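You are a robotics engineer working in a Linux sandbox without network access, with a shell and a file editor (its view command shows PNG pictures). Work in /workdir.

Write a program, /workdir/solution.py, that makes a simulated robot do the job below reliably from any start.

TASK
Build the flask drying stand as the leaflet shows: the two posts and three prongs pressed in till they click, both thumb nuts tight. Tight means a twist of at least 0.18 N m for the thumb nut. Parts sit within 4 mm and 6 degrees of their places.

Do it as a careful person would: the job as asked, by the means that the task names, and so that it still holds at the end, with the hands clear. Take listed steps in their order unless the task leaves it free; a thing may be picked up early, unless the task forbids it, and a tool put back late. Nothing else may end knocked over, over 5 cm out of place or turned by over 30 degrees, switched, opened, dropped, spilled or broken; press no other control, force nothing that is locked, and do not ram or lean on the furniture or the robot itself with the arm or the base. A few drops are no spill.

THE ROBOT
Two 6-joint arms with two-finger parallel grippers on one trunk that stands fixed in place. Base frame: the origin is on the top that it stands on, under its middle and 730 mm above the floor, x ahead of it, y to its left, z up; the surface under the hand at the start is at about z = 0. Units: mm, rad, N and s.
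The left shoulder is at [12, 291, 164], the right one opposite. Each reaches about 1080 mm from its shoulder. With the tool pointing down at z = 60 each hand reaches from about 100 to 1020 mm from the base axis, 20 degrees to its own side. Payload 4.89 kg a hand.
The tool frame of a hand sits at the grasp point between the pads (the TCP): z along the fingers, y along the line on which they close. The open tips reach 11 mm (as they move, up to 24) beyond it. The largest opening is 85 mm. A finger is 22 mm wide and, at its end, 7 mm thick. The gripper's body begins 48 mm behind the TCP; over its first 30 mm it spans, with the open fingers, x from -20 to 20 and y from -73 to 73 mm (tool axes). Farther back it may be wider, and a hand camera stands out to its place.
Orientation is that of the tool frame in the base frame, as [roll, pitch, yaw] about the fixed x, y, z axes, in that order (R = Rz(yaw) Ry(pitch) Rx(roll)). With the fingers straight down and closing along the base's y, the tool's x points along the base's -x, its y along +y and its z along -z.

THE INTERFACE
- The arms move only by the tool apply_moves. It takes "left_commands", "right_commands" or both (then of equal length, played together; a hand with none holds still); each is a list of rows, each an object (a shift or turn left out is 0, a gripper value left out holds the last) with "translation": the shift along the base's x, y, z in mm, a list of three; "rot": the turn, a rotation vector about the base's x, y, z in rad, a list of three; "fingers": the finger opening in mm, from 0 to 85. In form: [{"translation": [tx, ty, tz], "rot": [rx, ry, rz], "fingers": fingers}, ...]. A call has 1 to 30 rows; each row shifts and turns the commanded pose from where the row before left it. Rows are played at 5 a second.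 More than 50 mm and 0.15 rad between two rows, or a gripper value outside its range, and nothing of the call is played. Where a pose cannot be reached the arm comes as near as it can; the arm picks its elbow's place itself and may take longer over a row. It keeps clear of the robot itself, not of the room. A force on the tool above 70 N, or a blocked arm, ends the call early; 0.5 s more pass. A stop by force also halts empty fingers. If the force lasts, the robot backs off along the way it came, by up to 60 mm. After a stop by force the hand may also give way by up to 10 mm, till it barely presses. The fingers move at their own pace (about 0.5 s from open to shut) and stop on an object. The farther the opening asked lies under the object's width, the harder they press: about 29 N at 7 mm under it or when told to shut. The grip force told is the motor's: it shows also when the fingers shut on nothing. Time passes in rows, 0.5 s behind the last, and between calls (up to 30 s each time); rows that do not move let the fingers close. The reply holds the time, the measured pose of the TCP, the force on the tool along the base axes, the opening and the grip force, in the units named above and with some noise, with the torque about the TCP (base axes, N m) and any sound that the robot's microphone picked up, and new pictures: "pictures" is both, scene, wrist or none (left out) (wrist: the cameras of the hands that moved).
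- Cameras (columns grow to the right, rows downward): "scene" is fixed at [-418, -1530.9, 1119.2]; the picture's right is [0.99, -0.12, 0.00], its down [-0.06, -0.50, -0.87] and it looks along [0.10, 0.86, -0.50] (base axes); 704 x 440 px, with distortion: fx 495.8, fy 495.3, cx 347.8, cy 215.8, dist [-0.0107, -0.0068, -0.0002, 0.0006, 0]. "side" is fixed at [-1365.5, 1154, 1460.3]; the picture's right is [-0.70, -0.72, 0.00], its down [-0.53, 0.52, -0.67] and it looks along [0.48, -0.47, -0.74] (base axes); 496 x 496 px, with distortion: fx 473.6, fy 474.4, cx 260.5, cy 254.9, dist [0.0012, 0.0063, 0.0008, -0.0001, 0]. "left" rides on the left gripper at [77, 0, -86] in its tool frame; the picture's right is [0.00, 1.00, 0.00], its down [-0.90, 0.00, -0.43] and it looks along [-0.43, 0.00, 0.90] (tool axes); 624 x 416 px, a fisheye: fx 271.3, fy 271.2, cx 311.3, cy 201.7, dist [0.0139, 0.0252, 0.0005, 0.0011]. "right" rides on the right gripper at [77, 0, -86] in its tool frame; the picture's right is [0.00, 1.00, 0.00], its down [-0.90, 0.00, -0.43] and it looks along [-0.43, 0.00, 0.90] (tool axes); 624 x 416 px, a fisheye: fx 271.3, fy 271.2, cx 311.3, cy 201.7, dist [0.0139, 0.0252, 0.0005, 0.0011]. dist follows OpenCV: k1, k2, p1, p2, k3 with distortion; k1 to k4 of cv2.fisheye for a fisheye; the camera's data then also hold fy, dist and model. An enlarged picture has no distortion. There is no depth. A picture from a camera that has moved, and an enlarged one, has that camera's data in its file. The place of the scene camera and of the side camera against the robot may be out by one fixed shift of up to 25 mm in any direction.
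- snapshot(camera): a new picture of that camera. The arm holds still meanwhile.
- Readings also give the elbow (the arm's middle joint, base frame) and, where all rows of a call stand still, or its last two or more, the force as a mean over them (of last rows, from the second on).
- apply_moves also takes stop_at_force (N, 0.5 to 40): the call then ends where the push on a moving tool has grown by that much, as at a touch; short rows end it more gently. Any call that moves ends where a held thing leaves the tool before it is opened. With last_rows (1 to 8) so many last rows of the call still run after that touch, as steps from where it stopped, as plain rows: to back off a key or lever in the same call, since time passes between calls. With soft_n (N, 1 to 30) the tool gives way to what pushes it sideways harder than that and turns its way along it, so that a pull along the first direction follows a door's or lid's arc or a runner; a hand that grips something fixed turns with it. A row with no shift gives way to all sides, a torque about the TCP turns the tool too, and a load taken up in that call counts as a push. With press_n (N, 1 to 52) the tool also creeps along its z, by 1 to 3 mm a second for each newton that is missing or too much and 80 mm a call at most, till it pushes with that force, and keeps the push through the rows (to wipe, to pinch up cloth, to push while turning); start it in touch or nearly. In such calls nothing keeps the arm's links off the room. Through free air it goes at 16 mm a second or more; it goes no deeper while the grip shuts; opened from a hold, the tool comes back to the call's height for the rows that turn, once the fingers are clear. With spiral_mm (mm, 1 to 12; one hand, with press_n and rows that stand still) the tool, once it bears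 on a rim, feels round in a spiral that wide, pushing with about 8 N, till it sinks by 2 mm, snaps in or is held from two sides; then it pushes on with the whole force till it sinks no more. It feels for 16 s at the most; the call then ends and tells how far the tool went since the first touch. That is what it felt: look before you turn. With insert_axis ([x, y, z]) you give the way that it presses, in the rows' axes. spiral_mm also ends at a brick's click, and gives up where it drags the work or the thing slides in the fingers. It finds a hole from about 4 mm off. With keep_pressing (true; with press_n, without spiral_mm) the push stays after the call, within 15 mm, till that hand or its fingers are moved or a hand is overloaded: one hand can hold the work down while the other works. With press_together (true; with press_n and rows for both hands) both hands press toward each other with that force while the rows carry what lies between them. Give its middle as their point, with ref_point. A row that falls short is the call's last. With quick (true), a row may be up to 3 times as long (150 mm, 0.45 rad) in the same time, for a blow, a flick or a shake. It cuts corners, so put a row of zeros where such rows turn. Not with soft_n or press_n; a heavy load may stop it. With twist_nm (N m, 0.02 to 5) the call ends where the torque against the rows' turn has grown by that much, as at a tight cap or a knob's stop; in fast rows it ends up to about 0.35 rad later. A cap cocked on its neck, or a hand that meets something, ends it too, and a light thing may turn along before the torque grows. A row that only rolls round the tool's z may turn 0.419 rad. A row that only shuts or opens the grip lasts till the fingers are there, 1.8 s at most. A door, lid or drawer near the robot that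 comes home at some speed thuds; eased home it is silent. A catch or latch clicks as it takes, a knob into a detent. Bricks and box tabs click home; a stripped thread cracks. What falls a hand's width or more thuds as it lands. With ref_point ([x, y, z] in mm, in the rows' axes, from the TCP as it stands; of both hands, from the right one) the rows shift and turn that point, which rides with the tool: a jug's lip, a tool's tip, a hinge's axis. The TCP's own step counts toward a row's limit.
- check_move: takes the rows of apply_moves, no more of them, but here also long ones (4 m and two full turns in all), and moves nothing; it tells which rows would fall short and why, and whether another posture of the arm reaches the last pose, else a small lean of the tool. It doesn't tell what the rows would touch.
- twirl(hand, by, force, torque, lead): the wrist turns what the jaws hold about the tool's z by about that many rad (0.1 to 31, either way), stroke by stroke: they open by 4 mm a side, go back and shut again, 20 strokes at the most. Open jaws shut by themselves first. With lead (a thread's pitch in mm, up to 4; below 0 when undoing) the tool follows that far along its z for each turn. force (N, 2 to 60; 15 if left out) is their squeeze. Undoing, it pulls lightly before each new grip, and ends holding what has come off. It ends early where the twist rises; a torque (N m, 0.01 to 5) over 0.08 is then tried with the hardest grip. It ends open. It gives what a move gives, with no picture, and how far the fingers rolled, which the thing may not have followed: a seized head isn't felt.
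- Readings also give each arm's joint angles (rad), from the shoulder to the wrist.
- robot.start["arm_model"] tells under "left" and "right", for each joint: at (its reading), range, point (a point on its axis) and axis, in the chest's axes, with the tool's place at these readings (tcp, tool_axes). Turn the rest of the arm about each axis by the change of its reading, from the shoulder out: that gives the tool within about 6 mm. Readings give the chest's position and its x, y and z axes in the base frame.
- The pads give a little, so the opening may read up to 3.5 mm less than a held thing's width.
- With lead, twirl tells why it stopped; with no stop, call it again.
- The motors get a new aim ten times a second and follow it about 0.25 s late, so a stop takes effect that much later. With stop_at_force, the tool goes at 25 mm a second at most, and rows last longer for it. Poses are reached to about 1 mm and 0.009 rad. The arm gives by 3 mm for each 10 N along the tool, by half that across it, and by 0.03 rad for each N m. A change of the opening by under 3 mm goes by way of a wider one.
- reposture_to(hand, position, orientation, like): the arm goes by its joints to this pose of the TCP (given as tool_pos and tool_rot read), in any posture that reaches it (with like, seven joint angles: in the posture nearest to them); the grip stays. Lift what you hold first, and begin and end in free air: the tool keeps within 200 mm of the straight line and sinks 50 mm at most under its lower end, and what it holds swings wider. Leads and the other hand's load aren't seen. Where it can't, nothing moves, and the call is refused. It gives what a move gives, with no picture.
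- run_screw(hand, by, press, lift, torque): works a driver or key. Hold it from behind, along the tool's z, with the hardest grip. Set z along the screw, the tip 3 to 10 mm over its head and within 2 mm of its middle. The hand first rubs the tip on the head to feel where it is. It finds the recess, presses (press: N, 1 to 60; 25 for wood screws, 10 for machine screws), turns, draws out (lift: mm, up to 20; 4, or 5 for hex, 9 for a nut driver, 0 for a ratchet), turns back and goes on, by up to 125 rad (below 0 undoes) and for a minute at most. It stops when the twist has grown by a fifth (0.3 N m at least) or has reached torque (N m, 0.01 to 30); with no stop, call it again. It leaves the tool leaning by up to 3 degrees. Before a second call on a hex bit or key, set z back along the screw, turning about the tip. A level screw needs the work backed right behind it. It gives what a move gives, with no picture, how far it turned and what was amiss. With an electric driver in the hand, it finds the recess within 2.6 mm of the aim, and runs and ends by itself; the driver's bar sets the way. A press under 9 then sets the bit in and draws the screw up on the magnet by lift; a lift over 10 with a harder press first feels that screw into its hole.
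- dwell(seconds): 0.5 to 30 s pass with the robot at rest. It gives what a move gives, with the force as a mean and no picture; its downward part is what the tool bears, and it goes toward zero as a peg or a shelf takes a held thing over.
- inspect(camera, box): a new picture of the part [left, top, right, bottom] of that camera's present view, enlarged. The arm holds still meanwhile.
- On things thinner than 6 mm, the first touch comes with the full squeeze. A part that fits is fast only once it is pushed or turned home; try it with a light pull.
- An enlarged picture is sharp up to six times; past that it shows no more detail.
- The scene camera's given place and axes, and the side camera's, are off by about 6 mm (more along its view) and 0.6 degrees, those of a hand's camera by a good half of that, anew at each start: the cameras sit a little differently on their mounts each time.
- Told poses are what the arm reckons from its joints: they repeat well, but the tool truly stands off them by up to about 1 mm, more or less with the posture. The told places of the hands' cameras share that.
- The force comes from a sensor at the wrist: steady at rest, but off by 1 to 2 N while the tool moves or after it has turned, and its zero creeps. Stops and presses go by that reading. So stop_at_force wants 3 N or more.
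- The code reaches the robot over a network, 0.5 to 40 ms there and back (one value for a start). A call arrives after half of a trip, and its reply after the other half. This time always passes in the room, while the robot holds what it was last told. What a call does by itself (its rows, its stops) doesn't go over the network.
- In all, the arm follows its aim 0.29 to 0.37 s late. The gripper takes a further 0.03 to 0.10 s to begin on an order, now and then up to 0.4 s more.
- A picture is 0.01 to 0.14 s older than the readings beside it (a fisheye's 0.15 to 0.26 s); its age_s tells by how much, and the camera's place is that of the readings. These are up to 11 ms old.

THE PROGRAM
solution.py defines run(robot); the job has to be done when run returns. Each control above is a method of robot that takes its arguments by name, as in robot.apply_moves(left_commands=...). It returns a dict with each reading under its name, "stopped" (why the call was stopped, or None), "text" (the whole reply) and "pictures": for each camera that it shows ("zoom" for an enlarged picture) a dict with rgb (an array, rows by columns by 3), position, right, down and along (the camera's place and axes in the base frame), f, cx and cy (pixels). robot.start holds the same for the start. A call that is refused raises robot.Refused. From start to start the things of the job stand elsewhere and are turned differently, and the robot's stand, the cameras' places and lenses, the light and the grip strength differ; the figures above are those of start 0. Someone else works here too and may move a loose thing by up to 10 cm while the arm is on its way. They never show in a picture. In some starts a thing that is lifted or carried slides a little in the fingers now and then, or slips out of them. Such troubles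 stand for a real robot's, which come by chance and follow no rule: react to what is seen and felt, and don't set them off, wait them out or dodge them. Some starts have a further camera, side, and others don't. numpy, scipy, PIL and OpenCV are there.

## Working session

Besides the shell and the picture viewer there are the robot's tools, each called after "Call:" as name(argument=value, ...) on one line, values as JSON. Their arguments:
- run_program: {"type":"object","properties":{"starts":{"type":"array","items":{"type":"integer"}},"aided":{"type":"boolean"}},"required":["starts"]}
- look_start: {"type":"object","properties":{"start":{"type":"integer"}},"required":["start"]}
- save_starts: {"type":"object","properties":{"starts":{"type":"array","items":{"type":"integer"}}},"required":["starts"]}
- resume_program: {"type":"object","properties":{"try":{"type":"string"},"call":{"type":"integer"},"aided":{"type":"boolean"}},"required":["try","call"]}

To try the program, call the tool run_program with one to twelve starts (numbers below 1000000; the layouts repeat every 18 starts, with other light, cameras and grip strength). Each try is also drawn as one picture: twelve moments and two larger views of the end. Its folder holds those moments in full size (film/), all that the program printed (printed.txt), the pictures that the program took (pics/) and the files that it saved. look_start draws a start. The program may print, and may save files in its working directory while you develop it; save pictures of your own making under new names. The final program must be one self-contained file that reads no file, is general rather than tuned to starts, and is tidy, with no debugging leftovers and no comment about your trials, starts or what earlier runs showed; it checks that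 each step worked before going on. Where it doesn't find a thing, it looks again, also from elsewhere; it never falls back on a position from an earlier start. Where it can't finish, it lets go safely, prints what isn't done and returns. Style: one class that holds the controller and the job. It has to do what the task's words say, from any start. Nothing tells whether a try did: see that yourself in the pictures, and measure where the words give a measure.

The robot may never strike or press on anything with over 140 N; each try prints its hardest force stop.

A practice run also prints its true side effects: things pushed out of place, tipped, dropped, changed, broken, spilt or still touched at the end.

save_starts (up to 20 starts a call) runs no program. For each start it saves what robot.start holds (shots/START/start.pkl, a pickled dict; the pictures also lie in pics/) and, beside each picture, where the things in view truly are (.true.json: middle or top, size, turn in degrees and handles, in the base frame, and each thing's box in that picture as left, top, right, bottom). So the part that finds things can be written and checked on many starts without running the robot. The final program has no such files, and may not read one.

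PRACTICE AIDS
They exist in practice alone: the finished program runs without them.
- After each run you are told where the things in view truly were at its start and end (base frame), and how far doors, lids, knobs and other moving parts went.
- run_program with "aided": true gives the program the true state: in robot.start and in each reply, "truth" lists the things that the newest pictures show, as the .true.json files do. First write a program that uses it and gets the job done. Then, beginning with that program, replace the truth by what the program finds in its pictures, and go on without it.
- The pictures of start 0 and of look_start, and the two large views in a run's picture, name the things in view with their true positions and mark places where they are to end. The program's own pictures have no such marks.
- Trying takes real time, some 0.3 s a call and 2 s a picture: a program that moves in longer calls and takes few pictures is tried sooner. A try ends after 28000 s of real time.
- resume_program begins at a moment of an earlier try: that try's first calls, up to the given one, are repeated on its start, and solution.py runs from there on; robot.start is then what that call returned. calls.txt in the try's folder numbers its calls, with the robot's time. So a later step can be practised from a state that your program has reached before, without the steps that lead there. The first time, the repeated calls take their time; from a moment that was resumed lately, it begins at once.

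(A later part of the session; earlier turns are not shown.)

```bash
cd /workdir && cat src/b_vision.py src/c_motion.py
```

```text
# ---------------------------------------------------------------- pictures

def camera_pose(view, error=None):
    """The camera's true pose: the told one, mended by its mount error (mm and mrad, tool axes)."""
    error = view.error if error is None else error
    axes = view.tool[:3, :3]
    pose = turn(*(axes @ error[3:] / 1000)) @ view.told
    pose[:3, 3] = view.told[:3, 3] + axes @ error[:3]
    return pose


def lens_radius(view, angle):
    k1, k2, k3, k4 = view.lens
    square = angle * angle
    return angle * (1 + square * (k1 + square * (k2 + square * (k3 + square * k4))))


def project(view, points, camera=None):
    """Pixels (column, row) of points in the base frame."""
    camera = camera_pose(view) if camera is None else camera
    local = (points - camera[:3, 3]) @ camera[:3, :3]
    if view.lens is None:
        scale = 1 / np.maximum(local[..., 2], 1e-3)
    else:
        radius = np.hypot(local[..., 0], local[..., 1]) + 1e-9
        scale = lens_radius(view, np.arctan2(radius, local[..., 2])) / radius
    return local[..., :2] * scale[..., None] * view.focal + view.centre


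def rays_of(view, pixels):
    """Unit directions, in the base frame, in which a fisheye picture's pixels look."""
    flat = (pixels - view.centre) / view.focal
    angles = np.linspace(0, 1.5, 200)
    angle = np.interp(length(flat), lens_radius(view, angles), angles)[..., None]
    return np.concatenate([unit(flat) * np.sin(angle), np.cos(angle)], axis=-1) @ camera_pose(view)[:3, :3].T


def in_picture(view, pixels, border=2.0):
    height, width = view.size
    inside = ((pixels >= border) & (pixels <= np.array([width, height]) - 1 - border)).all(axis=-1)
    return inside if view.lens is None else inside & (length(pixels - view.centre) < 305)


def distance_to_hit(origin, rays, pose, blocks):
    """How far each ray goes till it meets one of a thing's blocks, taken as boxes; inf if never."""
    reach, result = span(blocks), np.full(len(rays), np.inf)
    towards = pose[:3, 3] - origin
    near = np.flatnonzero(rays @ towards > np.sqrt(max(towards @ towards - reach ** 2, 0)) - 1e9 * (length(towards) < reach))
    start, step = -towards @ pose[:3, :3], 1 / (rays[near] @ pose[:3, :3] + 1e-12)
    for x, y, low, high, half_x, half_y, _ in blocks:
        first = ([x - half_x, y - half_y, low] - start) * step
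        second = ([x + half_x, y + half_y, high] - start) * step
        enter, leave = np.minimum(first, second).max(axis=1), np.maximum(first, second).min(axis=1)
        result[near] = np.where((enter < leave) & (enter > 0), np.minimum(result[near], enter), result[near])
    return result


def free_sight(view, rays, occluders):
    """How far one sees along each ray; nothing counts as seen in front of the hand's own fingers."""
    origin = camera_pose(view)[:3, 3]
    towards = view.spheres[:, :3] - origin
    along = rays @ towards.T
    touch = np.sqrt(np.maximum(length(towards) ** 2 - view.spheres[:, 3] ** 2, 1.0))
    depth = np.where(along > touch, along - view.spheres[:, 3], np.inf).min(axis=1)
    for pose, blocks in occluders:
        depth = np.minimum(depth, distance_to_hit(origin, rays, pose, blocks))
    return np.where(np.isfinite(distance_to_hit(origin, rays, view.tool, view.fingers)), 0.0, depth)


def finger_blocks(gap):
    """The outline of the gripper as its camera sees it, in the tool frame."""
    tip, half = finger_reach(gap), gap / 2
    blocks = [block(0, 0, -105, -46, 22, 48)]
    for side in (-1, 1):
        blocks += [block(0, side * (half + 4), tip - 40, tip + 1, 12, 5),
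                   block(0, side * (half + 10), tip - 44, tip - 12, 12, 6),
                   block(0, side * (half + 17), tip - 75, tip - 36, 17, 20),
                   block(0, side * (42 + 0.2 * gap), -90, tip - 56, 21, 30)]
    return blocks


def in_sight(view, points, occluders):
    towards = points - camera_pose(view)[:3, 3]
    return in_picture(view, project(view, points)) & (free_sight(view, unit(towards), occluders) > length(towards) - 0.3)


WOOD = np.array([1.246, 1.0, 0.712], np.float32)


def table_colour(rgb):
    """The colour of the table's wood in a picture, or None if too little of it shows."""
    pixels = rgb[::3, ::3].reshape(-1, 3).astype(np.float32) + 8
    red, green, blue = pixels.T
    wood = pixels[(red > 1.12 * green) & (green > 1.2 * blue) & (red > 60)]
    return np.median(wood, axis=0) if len(wood) > 0.04 * len(pixels) else None


def ramp(values, low, high):
    return np.clip((values - low) / (high - low), 0, 1)


def colour_maps(image):
    """For each colour name, how much each pixel of a balanced picture is of it."""
    red, green, blue = np.log(image).transpose(2, 0, 1)
    light = (red + green + blue) / 3
    maps = {'green': ramp(green - np.maximum(red, blue), 0.06, 0.18),
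            'blue': ramp(blue - np.maximum(red, green), 0.1, 0.28)}
    plain, warm = (1 - maps['green']) * (1 - maps['blue']), ramp(red - blue, 0.18, 0.36)
    maps['wood'] = plain * warm * ramp(light, -1.2, -0.8)
    maps['pale'] = plain * (1 - warm) * ramp(light, -0.7, -0.35)
    maps['dark'] = plain * ramp(-light, 0.5, 0.85)
    maps['not green'] = 1 - maps['green']
    maps['deep'] = np.max([maps['green'], maps['blue'], maps['dark']], axis=0)
    return maps


def match(view, probes, occluders, area, yaws, cell=3.0):
    """Lays probes on the table in all these places and yaws; gives the best few as (score, pose)."""
    reach = int(max(abs(spots[:, :2]).sum(axis=1).max() for _, spots in probes) / cell) + 2
    xs, ys = (np.arange(low, high + cell, cell) for low, high in (area[:2], area[2:]))
    wide = [np.arange(-reach, len(axis) + reach) * cell + axis[0] for axis in (xs, ys)]
    height, width = view.size
    coarse = np.stack(np.meshgrid(np.arange(0, width + 3, 3.0), np.arange(0, height + 3, 3.0)), axis=-1)
    depth = free_sight(view, rays_of(view, coarse).reshape(-1, 3), occluders).reshape(coarse.shape[:2])
    levels, layers = {}, {}

    def layer(colour, level):
        """The colour at this height as the real part, whether it is in sight as the imaginary part."""
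        if level not in levels:
            plane = np.stack(np.broadcast_arrays(wide[0][:, None], wide[1], level), axis=-1)
            pixels = project(view, plane).astype(np.float32)
            limit = cv2.remap(depth.astype(np.float32), pixels / 3, None, cv2.INTER_NEAREST)
            levels[level] = pixels, in_picture(view, pixels) & (limit > length(plane - camera_pose(view)[:3, 3]) - 3)
        if (colour, level) not in layers:
            pixels, seen = levels[level]
            layers[colour, level] = (cv2.remap(view.colours[colour], pixels, None, cv2.INTER_LINEAR) + 1j) * seen
        return layers[colour, level]

    scores = np.zeros((len(yaws), len(xs), len(ys)), np.float32)
    for score, yaw in zip(scores, yaws):
        shares, sight = [], 0.0
        for colour, spots in probes:
            total = np.zeros(score.shape, np.complex64)
            for x, y, z in carry(turn(z=yaw), spots):
                i, j = reach + round(x / cell), reach + round(y / cell)
                total += layer(colour, round(z / cell) * cell)[i:i + len(xs), j:j + len(ys)]
            shares.append((total.real + 0.25) / (total.imag + 0.5) if len(spots) > 1 else total.real)
            sight = sight + total.imag / len(spots) / len(probes)
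        score[:] = (np.mean(shares, axis=0) + np.min(shares, axis=0)) / 2 * ramp(sight, 0.3, 0.65)
    found = []
    for _ in range(3):
        k, i, j = np.unravel_index(scores.argmax(), scores.shape)
        best, near = scores[k, i, j], int(15 / cell)
        rows, columns = slice(max(0, i - near), i + near + 1), slice(max(0, j - near), j + near + 1)
        turned = (np.asarray(yaws) - yaws[k] + np.pi) % (2 * np.pi) - np.pi
        weights = np.maximum(scores[:, rows, columns] - best + 0.06, 0) * (abs(turned) < 0.25)[:, None, None]
        weights /= weights.sum()
        x, y = weights.sum(axis=(0, 2)) @ xs[rows], weights.sum(axis=(0, 1)) @ ys[columns]
        found.append((float(best), shift(x, y) @ turn(z=yaws[k] + weights.sum(axis=(1, 2)) @ turned)))
        scores[:, rows, columns] = 0
    return found


CUES = {
    'dark': lambda r, g, b: -(r + g + b) / 3,
    'white': lambda r, g, b: b,
    'gap in white': lambda r, g, b: -b,
    'green': lambda r, g, b: 2.4 * (g - r) / (r + g + b + 0.4),
    'gap in green': lambda r, g, b: 2 * (r - g),
    'blue': lambda r, g, b: 1.8 * (b - r) / (r + g + b + 0.4),
    'cool': lambda r, g, b: 2.4 * (b - r) / (r + g + b + 0.4),
}
RESTING = [8, 8, 0.6, 0.003, 0.003, 0.08]
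ROUGH = [8, 8, 8, 0.008, 0.008, 0.08]
HELD = [3, 0.3, 3, 0.004, 0.04, 0.004]
STEP_FILTER = np.arange(-4, 5) * np.exp(-np.arange(-4, 5) ** 2 / 8.0)
STEP_FILTER = (STEP_FILTER / STEP_FILTER[5:].sum()).astype(np.float32)[None]


def outline_samples(view, corners):
    """Points along the outline of a convex body as the camera sees it, and the way on from each."""
    camera = camera_pose(view)
    towards = unit(corners - camera[:3, 3])
    ahead = unit(towards.mean(axis=0))
    side = unit(np.cross(ahead, camera[:3, 1]))
    flat = towards @ np.c_[side, np.cross(ahead, side)] / np.maximum(towards @ ahead, 0.05)[:, None]
    order = cv2.convexHull((1000 * flat).astype(np.float32), returnPoints=False)[:, 0]
    first, second = corners[order], corners[np.roll(order, -1)]
    walked = np.r_[0, np.cumsum(length(towards[np.roll(order, -1)] - towards[order]))]
    count = int(np.clip(walked[-1] * view.focal[0] / 3, 8, 120))
    at = (np.arange(count) + 0.5) * walked[-1] / count
    index = np.searchsorted(walked, at) - 1
    share = (at - walked[index]) / (walked[index + 1] - walked[index])
    return first[index] + share[:, None] * (second - first)[index], unit(second - first)[index]


def measure_edges(view, edges, pose, occluders, radius):
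    """Looks across each outline, this many mm each way, for the step that its cue names."""
    parts = [outline_samples(view, carry(pose, corners)) for corners, _ in edges]
    group = np.repeat(np.arange(len(edges)), [len(spots) for spots, _ in parts])
    spots, ways = (np.vstack(column) for column in zip(*parts))
    share = 1 / np.bincount(group)[group]
    seen = in_sight(view, spots, occluders)
    if not seen.any():
        return None
    spots, ways, group, share = spots[seen], ways[seen], group[seen], share[seen]
    pixels = project(view, spots)
    tangent = unit(project(view, spots + 0.2 * ways) - pixels)
    normal = tangent[:, ::-1] * [1, -1]
    middles = np.array([carry(pose, corners).mean(axis=0) for corners, _ in edges])[group]
    normal *= np.sign(((pixels - project(view, spots + 0.02 * (middles - spots))) * normal).sum(axis=1))[:, None]
    scale = view.focal[0] / length(spots - camera_pose(view)[:3, 3])
    window = np.maximum(radius * scale, 1.6)
    pace = np.maximum(0.5, np.maximum(window / 18, scale / 12))
    offsets = pace[:, None] * np.arange(-24, 25)
    across = pixels[:, None] + offsets[..., None] * normal[:, None]
    profile = sum(cv2.remap(view.image, (across + side * (pace[:, None] * tangent)[:, None]).astype(np.float32), None,
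                            cv2.INTER_LINEAR, borderMode=cv2.BORDER_REPLICATE) for side in (-2, 0, 2)) / 3
    steps = np.zeros(offsets.shape, np.float32)
    for index in np.unique(group):
        colours, cue = profile[group == index], edges[index][1]
        if cue is None:
            steps[group == index] = length(cv2.filter2D(colours, -1, STEP_FILTER)) / 1.2
        else:
            steps[group == index] = -cv2.filter2D(CUES[cue](*colours.transpose(2, 0, 1)), -1, STEP_FILTER)
    liking = np.where(abs(offsets) <= window[:, None], 1 - 0.4 * (offsets / window[:, None]) ** 2, 0)
    peaks = (steps >= np.roll(steps, 1, axis=1)) & (steps >= np.roll(steps, -1, axis=1))
    best, each = np.clip((steps * liking * peaks).argmax(axis=1), 1, 47), np.arange(len(spots))
    before, strength, after = (steps[each, best + step] for step in (-1, 0, 1))
    offset = offsets[each, best] + pace * np.clip((after - before) / (4 * strength - 2 * (before + after) + 1e-6), -1, 1)
    found = (strength > 0.07) & (abs(offset) <= window + 0.5)
    return SimpleNamespace(view=view, spots=carry(inverse(pose), spots), normal=normal, scale=scale, found=found,
                           target=pixels + offset[:, None] * normal, share=share / len(edges), group=group,
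                           weight=found * ramp(strength, 0.04, 0.25))


def fit_pose(views, edges, guess, spread, occluders, frame=None, radii=(5, 3, 2, 1.2, 0.8, 0.8), mount=None):
    """Shifts and turns a thing till its outlines lie on the edges in the views.

    spread: how far it may be from the guess along and about the axes of frame (mm, rad).
    mount: if given, the camera's mount error is fitted too, starting from this value.
    """
    frame = shift(*guess[:3, 3]) if frame is None else frame
    within = inverse(frame) @ guess
    spread = np.r_[spread, [] if mount is None else [8, 8, 12, 10, 10, 10]]
    state = np.zeros(len(spread))

    def pose_at(state):
        change = state * spread
        return frame @ shift(*change[:3]) @ turn(*change[3:6]) @ within

    def misses(state, found):
        error = None if mount is None else mount + (state * spread)[6:]
        pose = pose_at(state)
        return np.concatenate([((project(one.view, carry(pose, one.spots), camera_pose(one.view, error)) - one.target)
                                * one.normal).sum(axis=1) / one.scale for one in found])

    for radius in radii:
        found = [measure_edges(view, edges, pose_at(state), occluders, radius) for view in views]
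        found = [one for one in found if one is not None]
        if not found:
            return SimpleNamespace(pose=guess, quality=0.0, seen=0.0, mount=mount)
        scale, weight, share = (np.concatenate([getattr(one, key) for one in found]) for key in ('scale', 'weight', 'share'))
        noise = 0.1 + 0.3 / scale
        for _ in range(3):
            miss = misses(state, found)
            slopes = np.stack([misses(state + 1e-3 * step, found) - miss for step in np.eye(len(state))], axis=1) / 1e-3
            trust = weight * np.sqrt(share * len(edges)) / noise ** 2 / (1 + (miss / np.maximum(noise, radius / 4)) ** 2) ** 2
            knowledge = (slopes.T * trust) @ slopes + np.eye(len(state))
            state = state - np.linalg.solve(knowledge, (slopes.T * trust) @ miss + state)
        if mount is not None:
            for view in views:
                view.error = mount + (state * spread)[6:]
    good = np.concatenate([one.found for one in found]) & (abs(misses(state, found)) < 0.25 + 2 * noise)
    return SimpleNamespace(pose=pose_at(state), quality=float(share @ good / share.sum()), seen=float(share.sum() / len(views)),
                           mount=views[0].error, doubt=np.sqrt(np.diag(np.linalg.inv(knowledge))) * spread)


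class StandBuilder:
    """The controller and the job."""

    def __init__(self, robot):
        self.robot = robot
        self.readings = robot.start
        self.sounds = []
        self.random = np.random.default_rng(0)
        self.things = {name: SimpleNamespace(name=name, kind=KINDS[name.split()[0]], pose=None, carrier=None)
                       for name in NAMES}
        for name, pose in IN_HOLDER.items():
            self.things[name].pose, self.things[name].carrier = pose, 'holder'
        self.mount_error = {hand: np.zeros(6) for hand in HANDS}
        self.calibrated = set()
        self.table_colour = {}

    # ------------------------------------------------------------ state

    def call(self, control, **arguments):
        reply = getattr(self.robot, control)(**arguments)
        if 'left_tool_pos' in reply:
            self.readings = reply
        self.sounds.append(str(reply.get('heard') or ''))
        return reply

    def tool(self, hand):
        pose = shift(*self.readings[hand + '_tool_pos'])
        pose[:3, :3] = Rotation.from_euler('xyz', self.readings[hand + '_tool_rot']).as_matrix()
        return pose

    def joints(self, hand):
        return np.delete(self.readings[hand + '_joint angles'], 2)

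    def gap(self, hand):
        return float(np.clip(self.readings[hand + '_finger_gap'], 0, 85))

    def pose_of(self, thing):
        """A thing's pose in the base frame; thing.pose counts from its carrier, a hand or another thing."""
        if thing.carrier is None:
            return thing.pose
        if thing.carrier in HANDS:
            return self.tool(thing.carrier) @ thing.pose
        return self.pose_of(self.things[thing.carrier]) @ thing.pose

    def put(self, thing, pose, carrier=None):
        """Notes that a thing is at this pose of the base frame and rides on that carrier."""
        thing.carrier, thing.pose = carrier, np.eye(4)
        thing.pose = inverse(self.pose_of(thing)) @ pose

    def held_by(self, hand):
        return next((thing for thing in self.things.values() if thing.carrier == hand), None)

    def standing(self):
        """The known things that are in no hand."""
        return [thing for thing in self.things.values() if self.known(thing) and thing.carrier not in HANDS]

    def robot_spheres(self, hand, joints=None):
        """Middles and radii of the spheres that cover an arm and its hand."""
        poses, arm = forward(hand, self.joints(hand) if joints is None else joints)
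        spheres = hand_spheres(self.gap(hand))
        return np.vstack([arm[0], carry(poses[0], spheres[:, :3])]), np.r_[ARM_RADII, spheres[:, 3]]

    # ------------------------------------------------------------ room to move

    def load_of(self, hand):
        thing = self.held_by(hand)
        return None if thing is None else spheres_of(thing.kind, thing.pose)

    def slack(self, hand, joints, gap, load=None, handled=None, floor=0.0, other=True):
        """For each posture, the room left beyond the safety margins (below 0: too close).

        load: spheres of a held thing in the tool frame. handled: name of the thing that is taken or let go.
        floor: least height of hand and load. other: whether the other arm counts as it stands.
        """
        joints = np.atleast_2d(joints)
        if not np.isfinite(joints).all():
            return np.full(len(joints), -np.inf)
        poses, arm = forward(hand, joints)
        spheres = hand_spheres(gap) if load is None else np.vstack([hand_spheres(gap), load])
        middles = np.concatenate([arm, carry(poses, spheres[:, :3])], axis=1)
        radii = np.r_[ARM_RADII, spheres[:, 3]]
        margins = np.where(radii > 30, 14.0, np.where(radii > 10, 7.0, 1.0))
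        margins[:UPPER_PARTS] = 3.0
        others, other_radii = self.robot_spheres(other_hand(hand))
        count = None if other else PEDESTAL
        gripper = len(ARM_RADII) + 4
        apart = np.where(np.arange(len(radii)) < len(ARM_RADII) + len(hand_spheres(gap)), 28.0, -8.0 if handled else 8.0)
        wide = radii + apart
        rooms = [
            gaps_between(middles[:, WRIST_PARTS:], wide[WRIST_PARTS:], arm[:, :UPPER_PARTS], radii[:UPPER_PARTS]) + 1,
            gaps_between(middles[:, gripper:], wide[gripper:], arm[:, FOREARM_PARTS], radii[FOREARM_PARTS]) - 2,
            gaps_between(middles, wide, others[:count], other_radii[:count]),
            gaps_between(middles, radii + apart.clip(6, 14), MAST[:, :3], MAST[:, 3]),
            (middles[:, UPPER_PARTS:, 2] - (radii + margins)[UPPER_PARTS:]).min(axis=1) - floor,
        ]
        low = np.flatnonzero((middles[..., 2] - radii).min(axis=0) < 320)
        low = low[low >= PEDESTAL]
        for pose, blocks, name in self.obstacles():
            chosen = low if name != handled else low[(radii[low] > 14) & (load is None)]
            chosen = chosen[(length(middles[:, chosen] - pose[:3, 3]) - radii[chosen]).min(axis=0) < span(blocks) + 40]
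            if len(chosen):
                distance = distance_to_blocks(middles[:, chosen], pose, blocks) - (radii + margins)[chosen]
                rooms.append(distance.min(axis=1) - (8 if name == 'leaflet' else 0))
        return np.min(rooms, axis=0)

    def obstacles(self):
        """Pose, blocks and name of all that is in the way, with stand-ins for tall things not yet found."""
        found = [(self.pose_of(thing), thing.kind.blocks, thing.name) for thing in self.standing()]
        return found + [(np.eye(4), zone, 'unknown') for name, zone in UNSEEN_ZONES.items()
                        if self.things[name].pose is None]

    def route(self, hand, start, end, load=None):
        """Legs of joint angles from one posture to another above the low things, or None."""
        def room(postures):
            return self.slack(hand, postures, self.gap(hand), load, floor=TRAVEL_FLOOR)

        def leg(first, last):
            return np.linspace(first, last, 2 + int(abs(last - first).max() / 0.035))

        def clear(postures):
            return room(postures[::4]).min() >= least and room(postures).min() >= least

        if room(end)[0] < -3:
            return None
        least = min(0, room(start)[0] - 1, room(end)[0] - 1)
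        if clear(leg(start, end)):
            return [leg(start, end)]
        for attempt in range(160):
            shares = (0.5,) if attempt % 2 else (0.1, 0.9)
            spread = np.array([0.3, 0.3, 0.4, 0.0, 0.1, 0.8]) * min(1.5, 0.3 + attempt / 60)
            lift = self.random.uniform(0, 0.4)
            stops = [start]
            for share in shares:
                change = self.random.normal(size=6) * spread - lift * np.array([0, 0.4, 0.6, 0, 0, 0])
                change[3] = change[1] + change[2]
                stops.append(np.clip(start + share * (end - start) + change, JOINT_LOW, JOINT_HIGH))
            stops.append(end)
            if room(stops).min() >= least:
                legs = [leg(first, last) for first, last in zip(stops, stops[1:])]
                if all(clear(postures) for postures in legs):
                    return legs
        return None

    # ------------------------------------------------------------ moving

    def play(self, hand, poses, rest=0, speed=1.0, **options):
        """Moves the tool through closely spaced poses in few rows; tells why it stopped short, or None."""
        rows, last = [], self.tool(hand)
        for pose, following in zip(poses, list(poses[1:]) + [None]):
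            if following is None or (length(following[:3, 3] - last[:3, 3]) > 45 * speed
                                     or length(rotation_between(last, following)) > 0.14):
                rows.append(row(pose[:3, 3] - last[:3, 3], rotation_between(last, pose)))
                last = pose
        rows += [row()] * rest
        for first in range(0, len(rows), 30):
            stopped = self.call('apply_moves', **{hand + '_commands': rows[first:first + 30]}, **options)['stopped']
            if stopped:
                return stopped
        return 'fell short' if length(self.tool(hand)[:3, 3] - last[:3, 3]) > 6 else None

    def move(self, hand, pose, **options):
        return self.play(hand, straight(self.tool(hand), pose)[1:], **options)

    def set_gap(self, hand, gap):
        self.call('apply_moves', **{hand + '_commands': [{'fingers': float(gap)}] * 2})

    def lowest(self, pose, gap, load=None):
        spheres = hand_spheres(gap) if load is None else np.vstack([hand_spheres(gap), load])
        return (carry(pose, spheres[:, :3])[:, 2] - spheres[:, 3]).min()

    def drawn_back(self, pose, gap, load=None):
        """The pose drawn back along the tool till hand and load are above the low things."""
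        rise = max(0.0, TRAVEL_FLOOR + 12 - self.lowest(pose, gap, load))
        return pose @ shift(z=-rise / max(0.4, -pose[2, 2]))

    def rise(self, hand):
        """Takes the hand up out of the low things, the way that leaves most room."""
        here, gap, load = self.tool(hand), self.gap(hand), self.load_of(hand)
        missing = TRAVEL_FLOOR + 12 - self.lowest(here, gap, load)
        if missing < 6:
            return None
        ends = [self.drawn_back(here, gap, load), shift(z=missing) @ here]
        rooms = [self.slack(hand, joints_for(hand, straight(here, end)), gap, load).clip(max=0).mean() for end in ends]
        return self.move(hand, ends[int(rooms[1] > rooms[0])])

    def travel(self, hand, pose):
        """Goes to a pose in free air by way of a clear route; tells whether it got there."""
        if self.rise(hand):
            return False
        legs = self.route(hand, self.joints(hand), joints_for(hand, pose)[0], self.load_of(hand))
        if legs is None:
            return False
        for postures in legs:
            last = postures is legs[-1]
            poses = list(forward(hand, postures)[0][1:-1]) + [pose if last else forward(hand, postures[-1])[0][0]]
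            if self.play(hand, poses, rest=2 * last):
                return False
        return True

    def park(self, hand, postures=None):
        """Swings an arm aside, clear of these postures of the other arm; tells whether it is clear."""
        def out_of_the_way(joints):
            if postures is None:
                return True
            poses, arm = forward(other_hand(hand), postures)
            spheres = hand_spheres(85)
            middles = np.concatenate([arm, carry(poses, spheres[:, :3])], axis=1)
            return gaps_between(middles, np.r_[ARM_RADII, spheres[:, 3]], *self.robot_spheres(hand, joints)).min() > 28

        if self.joints(hand)[0] < -1.0 and out_of_the_way(self.joints(hand)):
            return True
        for swing in (-1.8, -2.5, -1.2, -0.6, 0.0):
            joints = np.array([swing, -0.25, 1.6, 1.35, np.pi / 2, 0.0])
            if out_of_the_way(joints) and self.travel(hand, forward(hand, joints)[0][0]):
                return True
        return out_of_the_way(self.joints(hand))
```

```bash
cd /workdir && cat src/d_see.py src/e_find.py src/f_plan.py
```

```text
    # ------------------------------------------------------------ seeing

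    def view_from(self, hand, picture):
        told = shift(*picture['position'])
        told[:3, :3] = np.c_[picture['right'], picture['down'], picture['along']]
        fisheye = picture.get('model') == 'fisheye'
        if fisheye:
            colour = table_colour(picture['rgb'])
            self.table_colour[hand] = self.table_colour.get(hand, 140 * WOOD) if colour is None else colour
        image = (cv2.GaussianBlur(picture['rgb'].astype(np.float32), (0, 0), 0.6) + 8) * (WOOD / self.table_colour[hand])
        own, other = (np.column_stack(self.robot_spheres(name)) for name in (hand, other_hand(hand)))
        return SimpleNamespace(
            hand=hand, told=told, tool=self.tool(hand), error=self.mount_error[hand], size=image.shape[:2],
            focal=np.array([picture['f'], picture.get('fy', picture['f'])]), centre=np.array([picture['cx'], picture['cy']]),
            lens=picture['dist'] if fisheye else None, image=image, colours=colour_maps(image) if fisheye else None,
            spheres=np.vstack([own[:WRIST_PARTS], other, MAST]) + [0, 0, 0, 4], fingers=finger_blocks(self.gap(hand)))

    def snapshot(self, hand):
        return self.view_from(hand, self.call('snapshot', camera=hand)['pictures'][hand])

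    def enlarge(self, view, spots):
        """An enlarged picture of these points, or the view itself where that would gain little."""
        pixels = project(view, spots)
        low, high = pixels.min(axis=0), pixels.max(axis=0)
        size = max((high - low).max() + 16, 70)
        if size > 280:
            return view
        corner = np.clip((low + high - size) / 2, 0, np.array(view.size[::-1]) - size)
        box = [int(value) for value in (*corner, *(corner.astype(int) + int(size)))]
        return self.view_from(view.hand, self.call('inspect', camera=view.hand, box=box)['pictures']['zoom'])

    def riders(self, thing):
        return [other for other in self.things.values() if other.carrier == thing.name]

    def occluders(self, *left_out):
        return [(self.pose_of(thing), thing.kind.blocks) for thing in self.things.values()
                if self.known(thing) and not any(thing is other for other in left_out)]

    def known(self, thing):
        return thing.pose is not None and (thing.carrier not in self.things or self.known(self.things[thing.carrier]))

    def probes_of(self, thing, view):
        """A thing's probes with those of what rides on it, less those that the riders hide."""
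        riders, groups = self.riders(thing), {}
        for part in [thing] + riders:
            for index, (colour, spots) in enumerate(part.kind.probes):
                spots = spots if part is thing else carry(part.pose, spots)
                if riders and self.known(thing):
                    towards = carry(thing.pose, spots) - camera_pose(view)[:3, 3]
                    hits = [distance_to_hit(camera_pose(view)[:3, 3], unit(towards), self.pose_of(rider), rider.kind.blocks)
                            for rider in riders if rider is not part]
                    spots = spots[np.min(hits + [length(towards)], axis=0) >= length(towards)]
                groups.setdefault((part.name.split()[0], index, colour), []).extend(spots)
        return [(key[2], np.array(spots)) for key, spots in groups.items() if len(spots) > 1]

    def edges_of(self, thing):
        """A thing's outlines; the holder, wood on wood, is told by those of its pegs."""
        return thing.kind.edges or [(carry(rider.pose, corners), cue) for rider in self.riders(thing)
                                    for corners, cue in rider.kind.edges]

    def candidates(self, thing, view, reach=None):
        """Poses on the table at which the view shows a thing's colours, best first; reach: about its last place."""
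        probes, found = self.probes_of(thing, view), []
        if reach is None or thing.pose is None:
            area, close = TABLE, False
        else:
            x, y = self.pose_of(thing)[:2, 3]
            area, close = (x - reach, x + reach, y - reach, y + reach), reach < 30
        occluders = self.occluders(thing, *self.riders(thing))
        for rest in [self.pose_of(thing)] if close else thing.kind.rests:
            if close:
                rest = shift(-x, -y) @ rest
            upright = abs(rest[2, 2]) > 0.9
            yaws = np.arange(0, 2 * np.pi / (thing.kind.turns if upright else 1), np.radians(4.5))
            if close or thing.name == 'leaflet':
                yaws = np.arange(-3, 4) * 0.03 if close else np.arange(-2.1, -1.0, 0.035)
            if thing.kind.turns > 4 and upright:
                yaws = [0.0]
            laid = [(colour, carry(rest, spots)) for colour, spots in probes]
            if thing.kind.edges and thing.carrier is None:
                level = turn(z=np.arctan2(rest[1, 0], rest[0, 0]) if upright else np.arctan2(rest[1, 2], rest[0, 2]))
                colour, spots = surround(thing.kind, level.T @ rest)
                laid.append((colour, carry(level, spots)))
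            cell = 2.0 if close else 4.0 if span(thing.kind.blocks) > 140 else 3.0
            found += [(score, place @ rest) for score, place in match(view, laid, occluders, area, yaws, cell)]
        return sorted(found, key=lambda one: -one[0])

    def fit(self, thing, views, guess, spread=RESTING, **options):
        own = [] if thing.kind.edges else self.riders(thing)
        edges = thing.kind.held_edges if thing.carrier in HANDS else self.edges_of(thing)
        return fit_pose(views, edges, guess, spread, self.occluders(thing, *own), **options)

    def outline(self, thing, pose):
        return carry(pose, np.vstack([corners for corners, _ in self.edges_of(thing)]))

    def share_in_sight(self, thing, view):
        occluders = self.occluders(thing, *([] if thing.kind.edges else self.riders(thing)))
        return in_sight(view, self.outline(thing, self.pose_of(thing)), occluders).mean()

    def taken(self, thing, pose):
        """Whether another thing already stands where this one would."""
        middle = carry(pose, [thing.kind.middle])
        return any(distance_to_blocks(middle, self.pose_of(other), other.kind.blocks)[0] < 4 for other in self.standing()
                   if other is not thing and other.carrier != thing.name)

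    def spot(self, thing, view, reach=None):
        """Looks for a thing on the table, within reach of its last place or anywhere; notes it if it shows."""
        best, least = None, 0.62
        for score, guess in self.candidates(thing, view, reach)[:3]:
            if score < 0.7 or self.taken(thing, guess):
                continue
            if not self.edges_of(thing):
                best = guess
                break
            fit = self.fit(thing, [self.enlarge(view, self.outline(thing, guess))], guess,
                           RESTING if view.hand in self.calibrated else ROUGH, radii=(8, 5, 3, 2, 1.2, 0.8))
            if view.hand not in self.calibrated:
                fit.pose = shift(*fit.pose[:2, 3]) @ turn(z=np.arctan2(fit.pose[1, 0], fit.pose[0, 0]))
            if fit.seen > 0.5 and fit.quality > least:
                best, least = fit.pose, fit.quality
            if least > 0.85:
                break
        if best is not None:
            self.put(thing, best)
        return best is not None

    def track(self, thing, view):
        """Measures a known thing afresh, also if it has been moved; tells whether it shows."""
        if thing.carrier == 'holder':
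            if not self.track(self.things['holder'], view):
                return False
            pose = self.pose_of(thing)
            fit = self.fit(thing, [self.enlarge(view, self.outline(thing, pose))], pose,
                           [1, 1, 0.3, 0.002, 0.002, 0.02], radii=(2, 1.2, 0.8))
            if fit.quality > 0.6:
                self.put(thing, fit.pose, 'holder')
            return True
        pose = self.pose_of(thing)
        fit = self.fit(thing, [self.enlarge(view, self.outline(thing, pose))], pose)
        if fit.seen > 0.25 and fit.quality > 0.62:
            self.put(thing, fit.pose)
            return True
        return self.spot(thing, view, 25) or self.spot(thing, view, 130)

    def watch(self, view, but):
        """Notes where loose things near the hand have been moved to."""
        for thing in self.standing():
            if (thing.carrier is None and thing is not but and self.edges_of(thing)
                    and length(thing.pose[:2, 3] - view.tool[:2, 3]) < 380 and self.share_in_sight(thing, view) > 0.7
                    and self.candidates(thing, view, 12)[0][0] < 0.65):
                self.spot(thing, view, 130)

    def search(self, *things):
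        """Looks over the table from one place after another till these things are found."""
        first = self.hand_at_work()
        for (x, y, yaw), hand in [(place, hand) for places in (LOOKOUTS[:2], LOOKOUTS[2:])
                                  for hand in (first, other_hand(first)) for place in places]:
            if all(thing.pose is not None for thing in things):
                break
            side = MIRROR[hand][1]
            if self.reach(hand, shift(x, side * y, 430) @ turn(z=side * np.radians(yaw)) @ DOWN):
                view = self.snapshot(hand)
                for thing in things:
                    if thing.pose is None:
                        self.spot(thing, view)
        return all(thing.pose is not None for thing in things)

    def find(self, thing):
        """Makes sure that there is a place to go to for a thing."""
        thing = self.things.get(thing.carrier, thing)
        if not self.search(thing):
            raise RuntimeError(f'the {thing.name} is nowhere to be seen')

    def calibrate(self, hand):
        """Finds how a hand's camera sits on its mount, from views of the base all round."""
        base, views = self.things['base'], []
        self.find(base)
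        poses = [shift(*base.pose[:2, 3], height) @ turn(z=yaw) @ DOWN @ shift(x=-45)
                 for yaw, height in zip(np.arange(8) * np.pi / 4, [235, 370] * 4)]
        poses = [pose for pose in poses if self.slack(hand, joints_for(hand, pose), 85, other=False)[0] > 0]
        poses.sort(key=lambda pose: abs(joints_for(hand, pose)[0, 5] - np.copysign(3, self.joints(hand)[5])))
        for index in np.unique(np.linspace(0, len(poses) - 1, min(5, len(poses))).round()).astype(int):
            if self.reach(hand, poses[index]):
                view = self.snapshot(hand)
                score, pose = self.candidates(base, view, 130)[0]
                if score > 0.75:
                    views = views if length((pose - base.pose)[:2, 3]) < 20 else []
                    views.append(self.enlarge(view, self.outline(base, pose)))
                    base.pose = pose
        if len(views) >= 3:
            fit = self.fit(base, views, base.pose, [8, 8, 0.2, 0.002, 0.002, 0.05], mount=np.zeros(6),
                           radii=(12, 10, 8, 5, 3, 2, 1.2, 0.8, 0.8))
            if fit.quality > 0.8:
                self.put(base, fit.pose)
                self.mount_error[hand] = fit.mount
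                self.calibrated.add(hand)
                return
        raise RuntimeError(f'the views of the base from the {hand} hand do not agree')

    # ------------------------------------------------------------ planning

    def hand_at_work(self):
        return max(HANDS, key=lambda hand: self.joints(hand)[0])

    def reach(self, hand, pose, postures=None):
        """Clears the other arm out of the way and goes to a pose; tells whether it got there."""
        postures = joints_for(hand, pose) if postures is None else postures
        return bool(np.isfinite(postures).all()) and self.park(other_hand(hand), postures) and self.travel(hand, pose)

    def stance(self, hand, thing, contact, grip, hover):
        """The way down to a tool pose at which the thing is taken or let go, and its cost; None if there is no room."""
        gap, load = thing.kind.width + OPENING, spheres_of(thing.kind, inverse(grip))
        above = shift(z=hover) @ contact
        top = self.drawn_back(above, thing.kind.width, load)
        low, high = joints_for(hand, straight(contact, above, 20)), joints_for(hand, straight(above, top, 30))
        room = self.slack(hand, low, gap, handled=thing.name, other=False).min()
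        if room >= 0:
            room = min(room, self.slack(hand, high, gap, load, handled=thing.name, other=False).min())
        if room < 0:
            return None
        postures = np.vstack([low, high])
        cramped = np.maximum(0, 0.3 - np.minimum(postures - JOINT_LOW, JOINT_HIGH - postures).min(axis=0)).sum()
        return SimpleNamespace(hand=hand, contact=contact, above=above, top=top, postures=postures, grip=grip,
                               cost=4 * np.arccos(np.clip(-contact[2, 2], -1, 1)) + 2 * cramped)

    def taking(self, hand, thing, grip):
        """The stance for a grip; the hand's bulk is kept on the side of the stand, where the table is known."""
        pose = self.pose_of(thing)
        contact = pose @ grip
        hover = carry(pose, thing.kind.corners)[:, 2].max() + 12 - self.lowest(contact, thing.kind.width)
        stance = self.stance(hand, thing, contact, grip, max(30, hover))
        if stance:
            outward = (pose - self.things['base'].pose)[:2, 3]
            bulk = carry(contact, hand_spheres(thing.kind.width)[:, :3])[:, :2] - pose[:2, 3]
            stance.cost += ramp(length(outward), 250, 400) * max(0, (bulk @ unit(outward)).max() - 30) / 60
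        return stance

    def setting(self, hand, thing, grip, seat, roll=0.0):
        """The best stance to set a thing, so gripped, on its seat; roll: the wrist's angle before."""
        stances = []
        if thing.name.startswith('nut') and seat[2, 3] > PLATE_TOP and grip[2, 2] > -0.985:
            return None
        for spin in np.arange(thing.kind.turns) * 2 * np.pi / thing.kind.turns:
            stance = self.stance(hand, thing, seat @ turn(z=spin) @ grip, grip, thing.kind.lead_in + 10)
            if stance:
                camera = carry(inverse(self.things['base'].pose) @ stance.above, [[77, 0, -86]])[0]
                stance.cost += 0.1 * abs(stance.postures[0, 5] - roll) + length(camera[:2]) / 200
                stance.spin = turn(z=spin)
                stances.append(stance)
        return min(stances, key=lambda stance: stance.cost, default=None)

    def grips(self, thing):
        """Tool poses in the thing's frame with level pads that stay off the table, each with its cost."""
        pose, shape = self.pose_of(thing), thing.kind
        for spot, spin, tilt in product(range(len(shape.spots)), np.arange(shape.turns) * 2 * np.pi / shape.turns, TILTS):
            tool = pose @ shift(*shape.spots[spot]) @ turn(z=spin) @ turn(y=tilt) @ DOWN
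            if abs(tool[2, 1]) < 0.1 and tool[2, 2] < -0.45:
                lowest = carry(tool, points([-11, 11], [0], [finger_reach(shape.width)]))[:, 2].min()
                grip = inverse(pose) @ shift(z=max(0, 2.5 - lowest)) @ tool
                yield 0.4 * ((spot + 1) // 2), 4 * abs(tilt) + 4 * np.arccos(min(1, -tool[2, 2])), grip

    def plan(self, thing, seat):
        """The cheapest stance to take a thing such that it can then be set on its seat, or None."""
        best = None
        for offset, slant, grip in sorted(self.grips(thing), key=lambda one: one[0] + one[1]):
            if best and best.cost < offset + slant:
                break
            for hand in HANDS:
                taking = self.taking(hand, thing, grip)
                if taking and not (best and best.cost < offset + taking.cost):
                    setting = self.setting(hand, thing, grip, seat, taking.postures[0, 5])
                    if setting:
                        taking.cost += offset + setting.cost + 0.2 * (hand != self.hand_at_work())
                        best = min(taking, best or taking, key=lambda stance: stance.cost)
        return best

    def free_places(self, thing):
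        """Places on the table near the stand, within easy reach and clear of other things; the best first."""
        places = points(np.arange(180, 481, 30.0), np.arange(-330, 331, 30.0), [10])
        room = np.min([distance_to_blocks(places, self.pose_of(other), other.kind.blocks)
                       for other in self.standing() if other is not thing], axis=0)
        room = np.minimum(room, np.min([length(places[:, :2] - spot[:2]) - 190
                                        for spot in (SHOULDER, SHOULDER * MIRROR['left'], np.zeros(2))], axis=0) + 60)
        room -= length(thing.kind.corners[:, :2]).max()
        order = np.argsort(-np.minimum(room, 70) + 0.02 * length(places[:, :2] - [330, 0]))
        return [shift(*places[index, :2]) for index in order[:24:4] if room[index] > 15]
```

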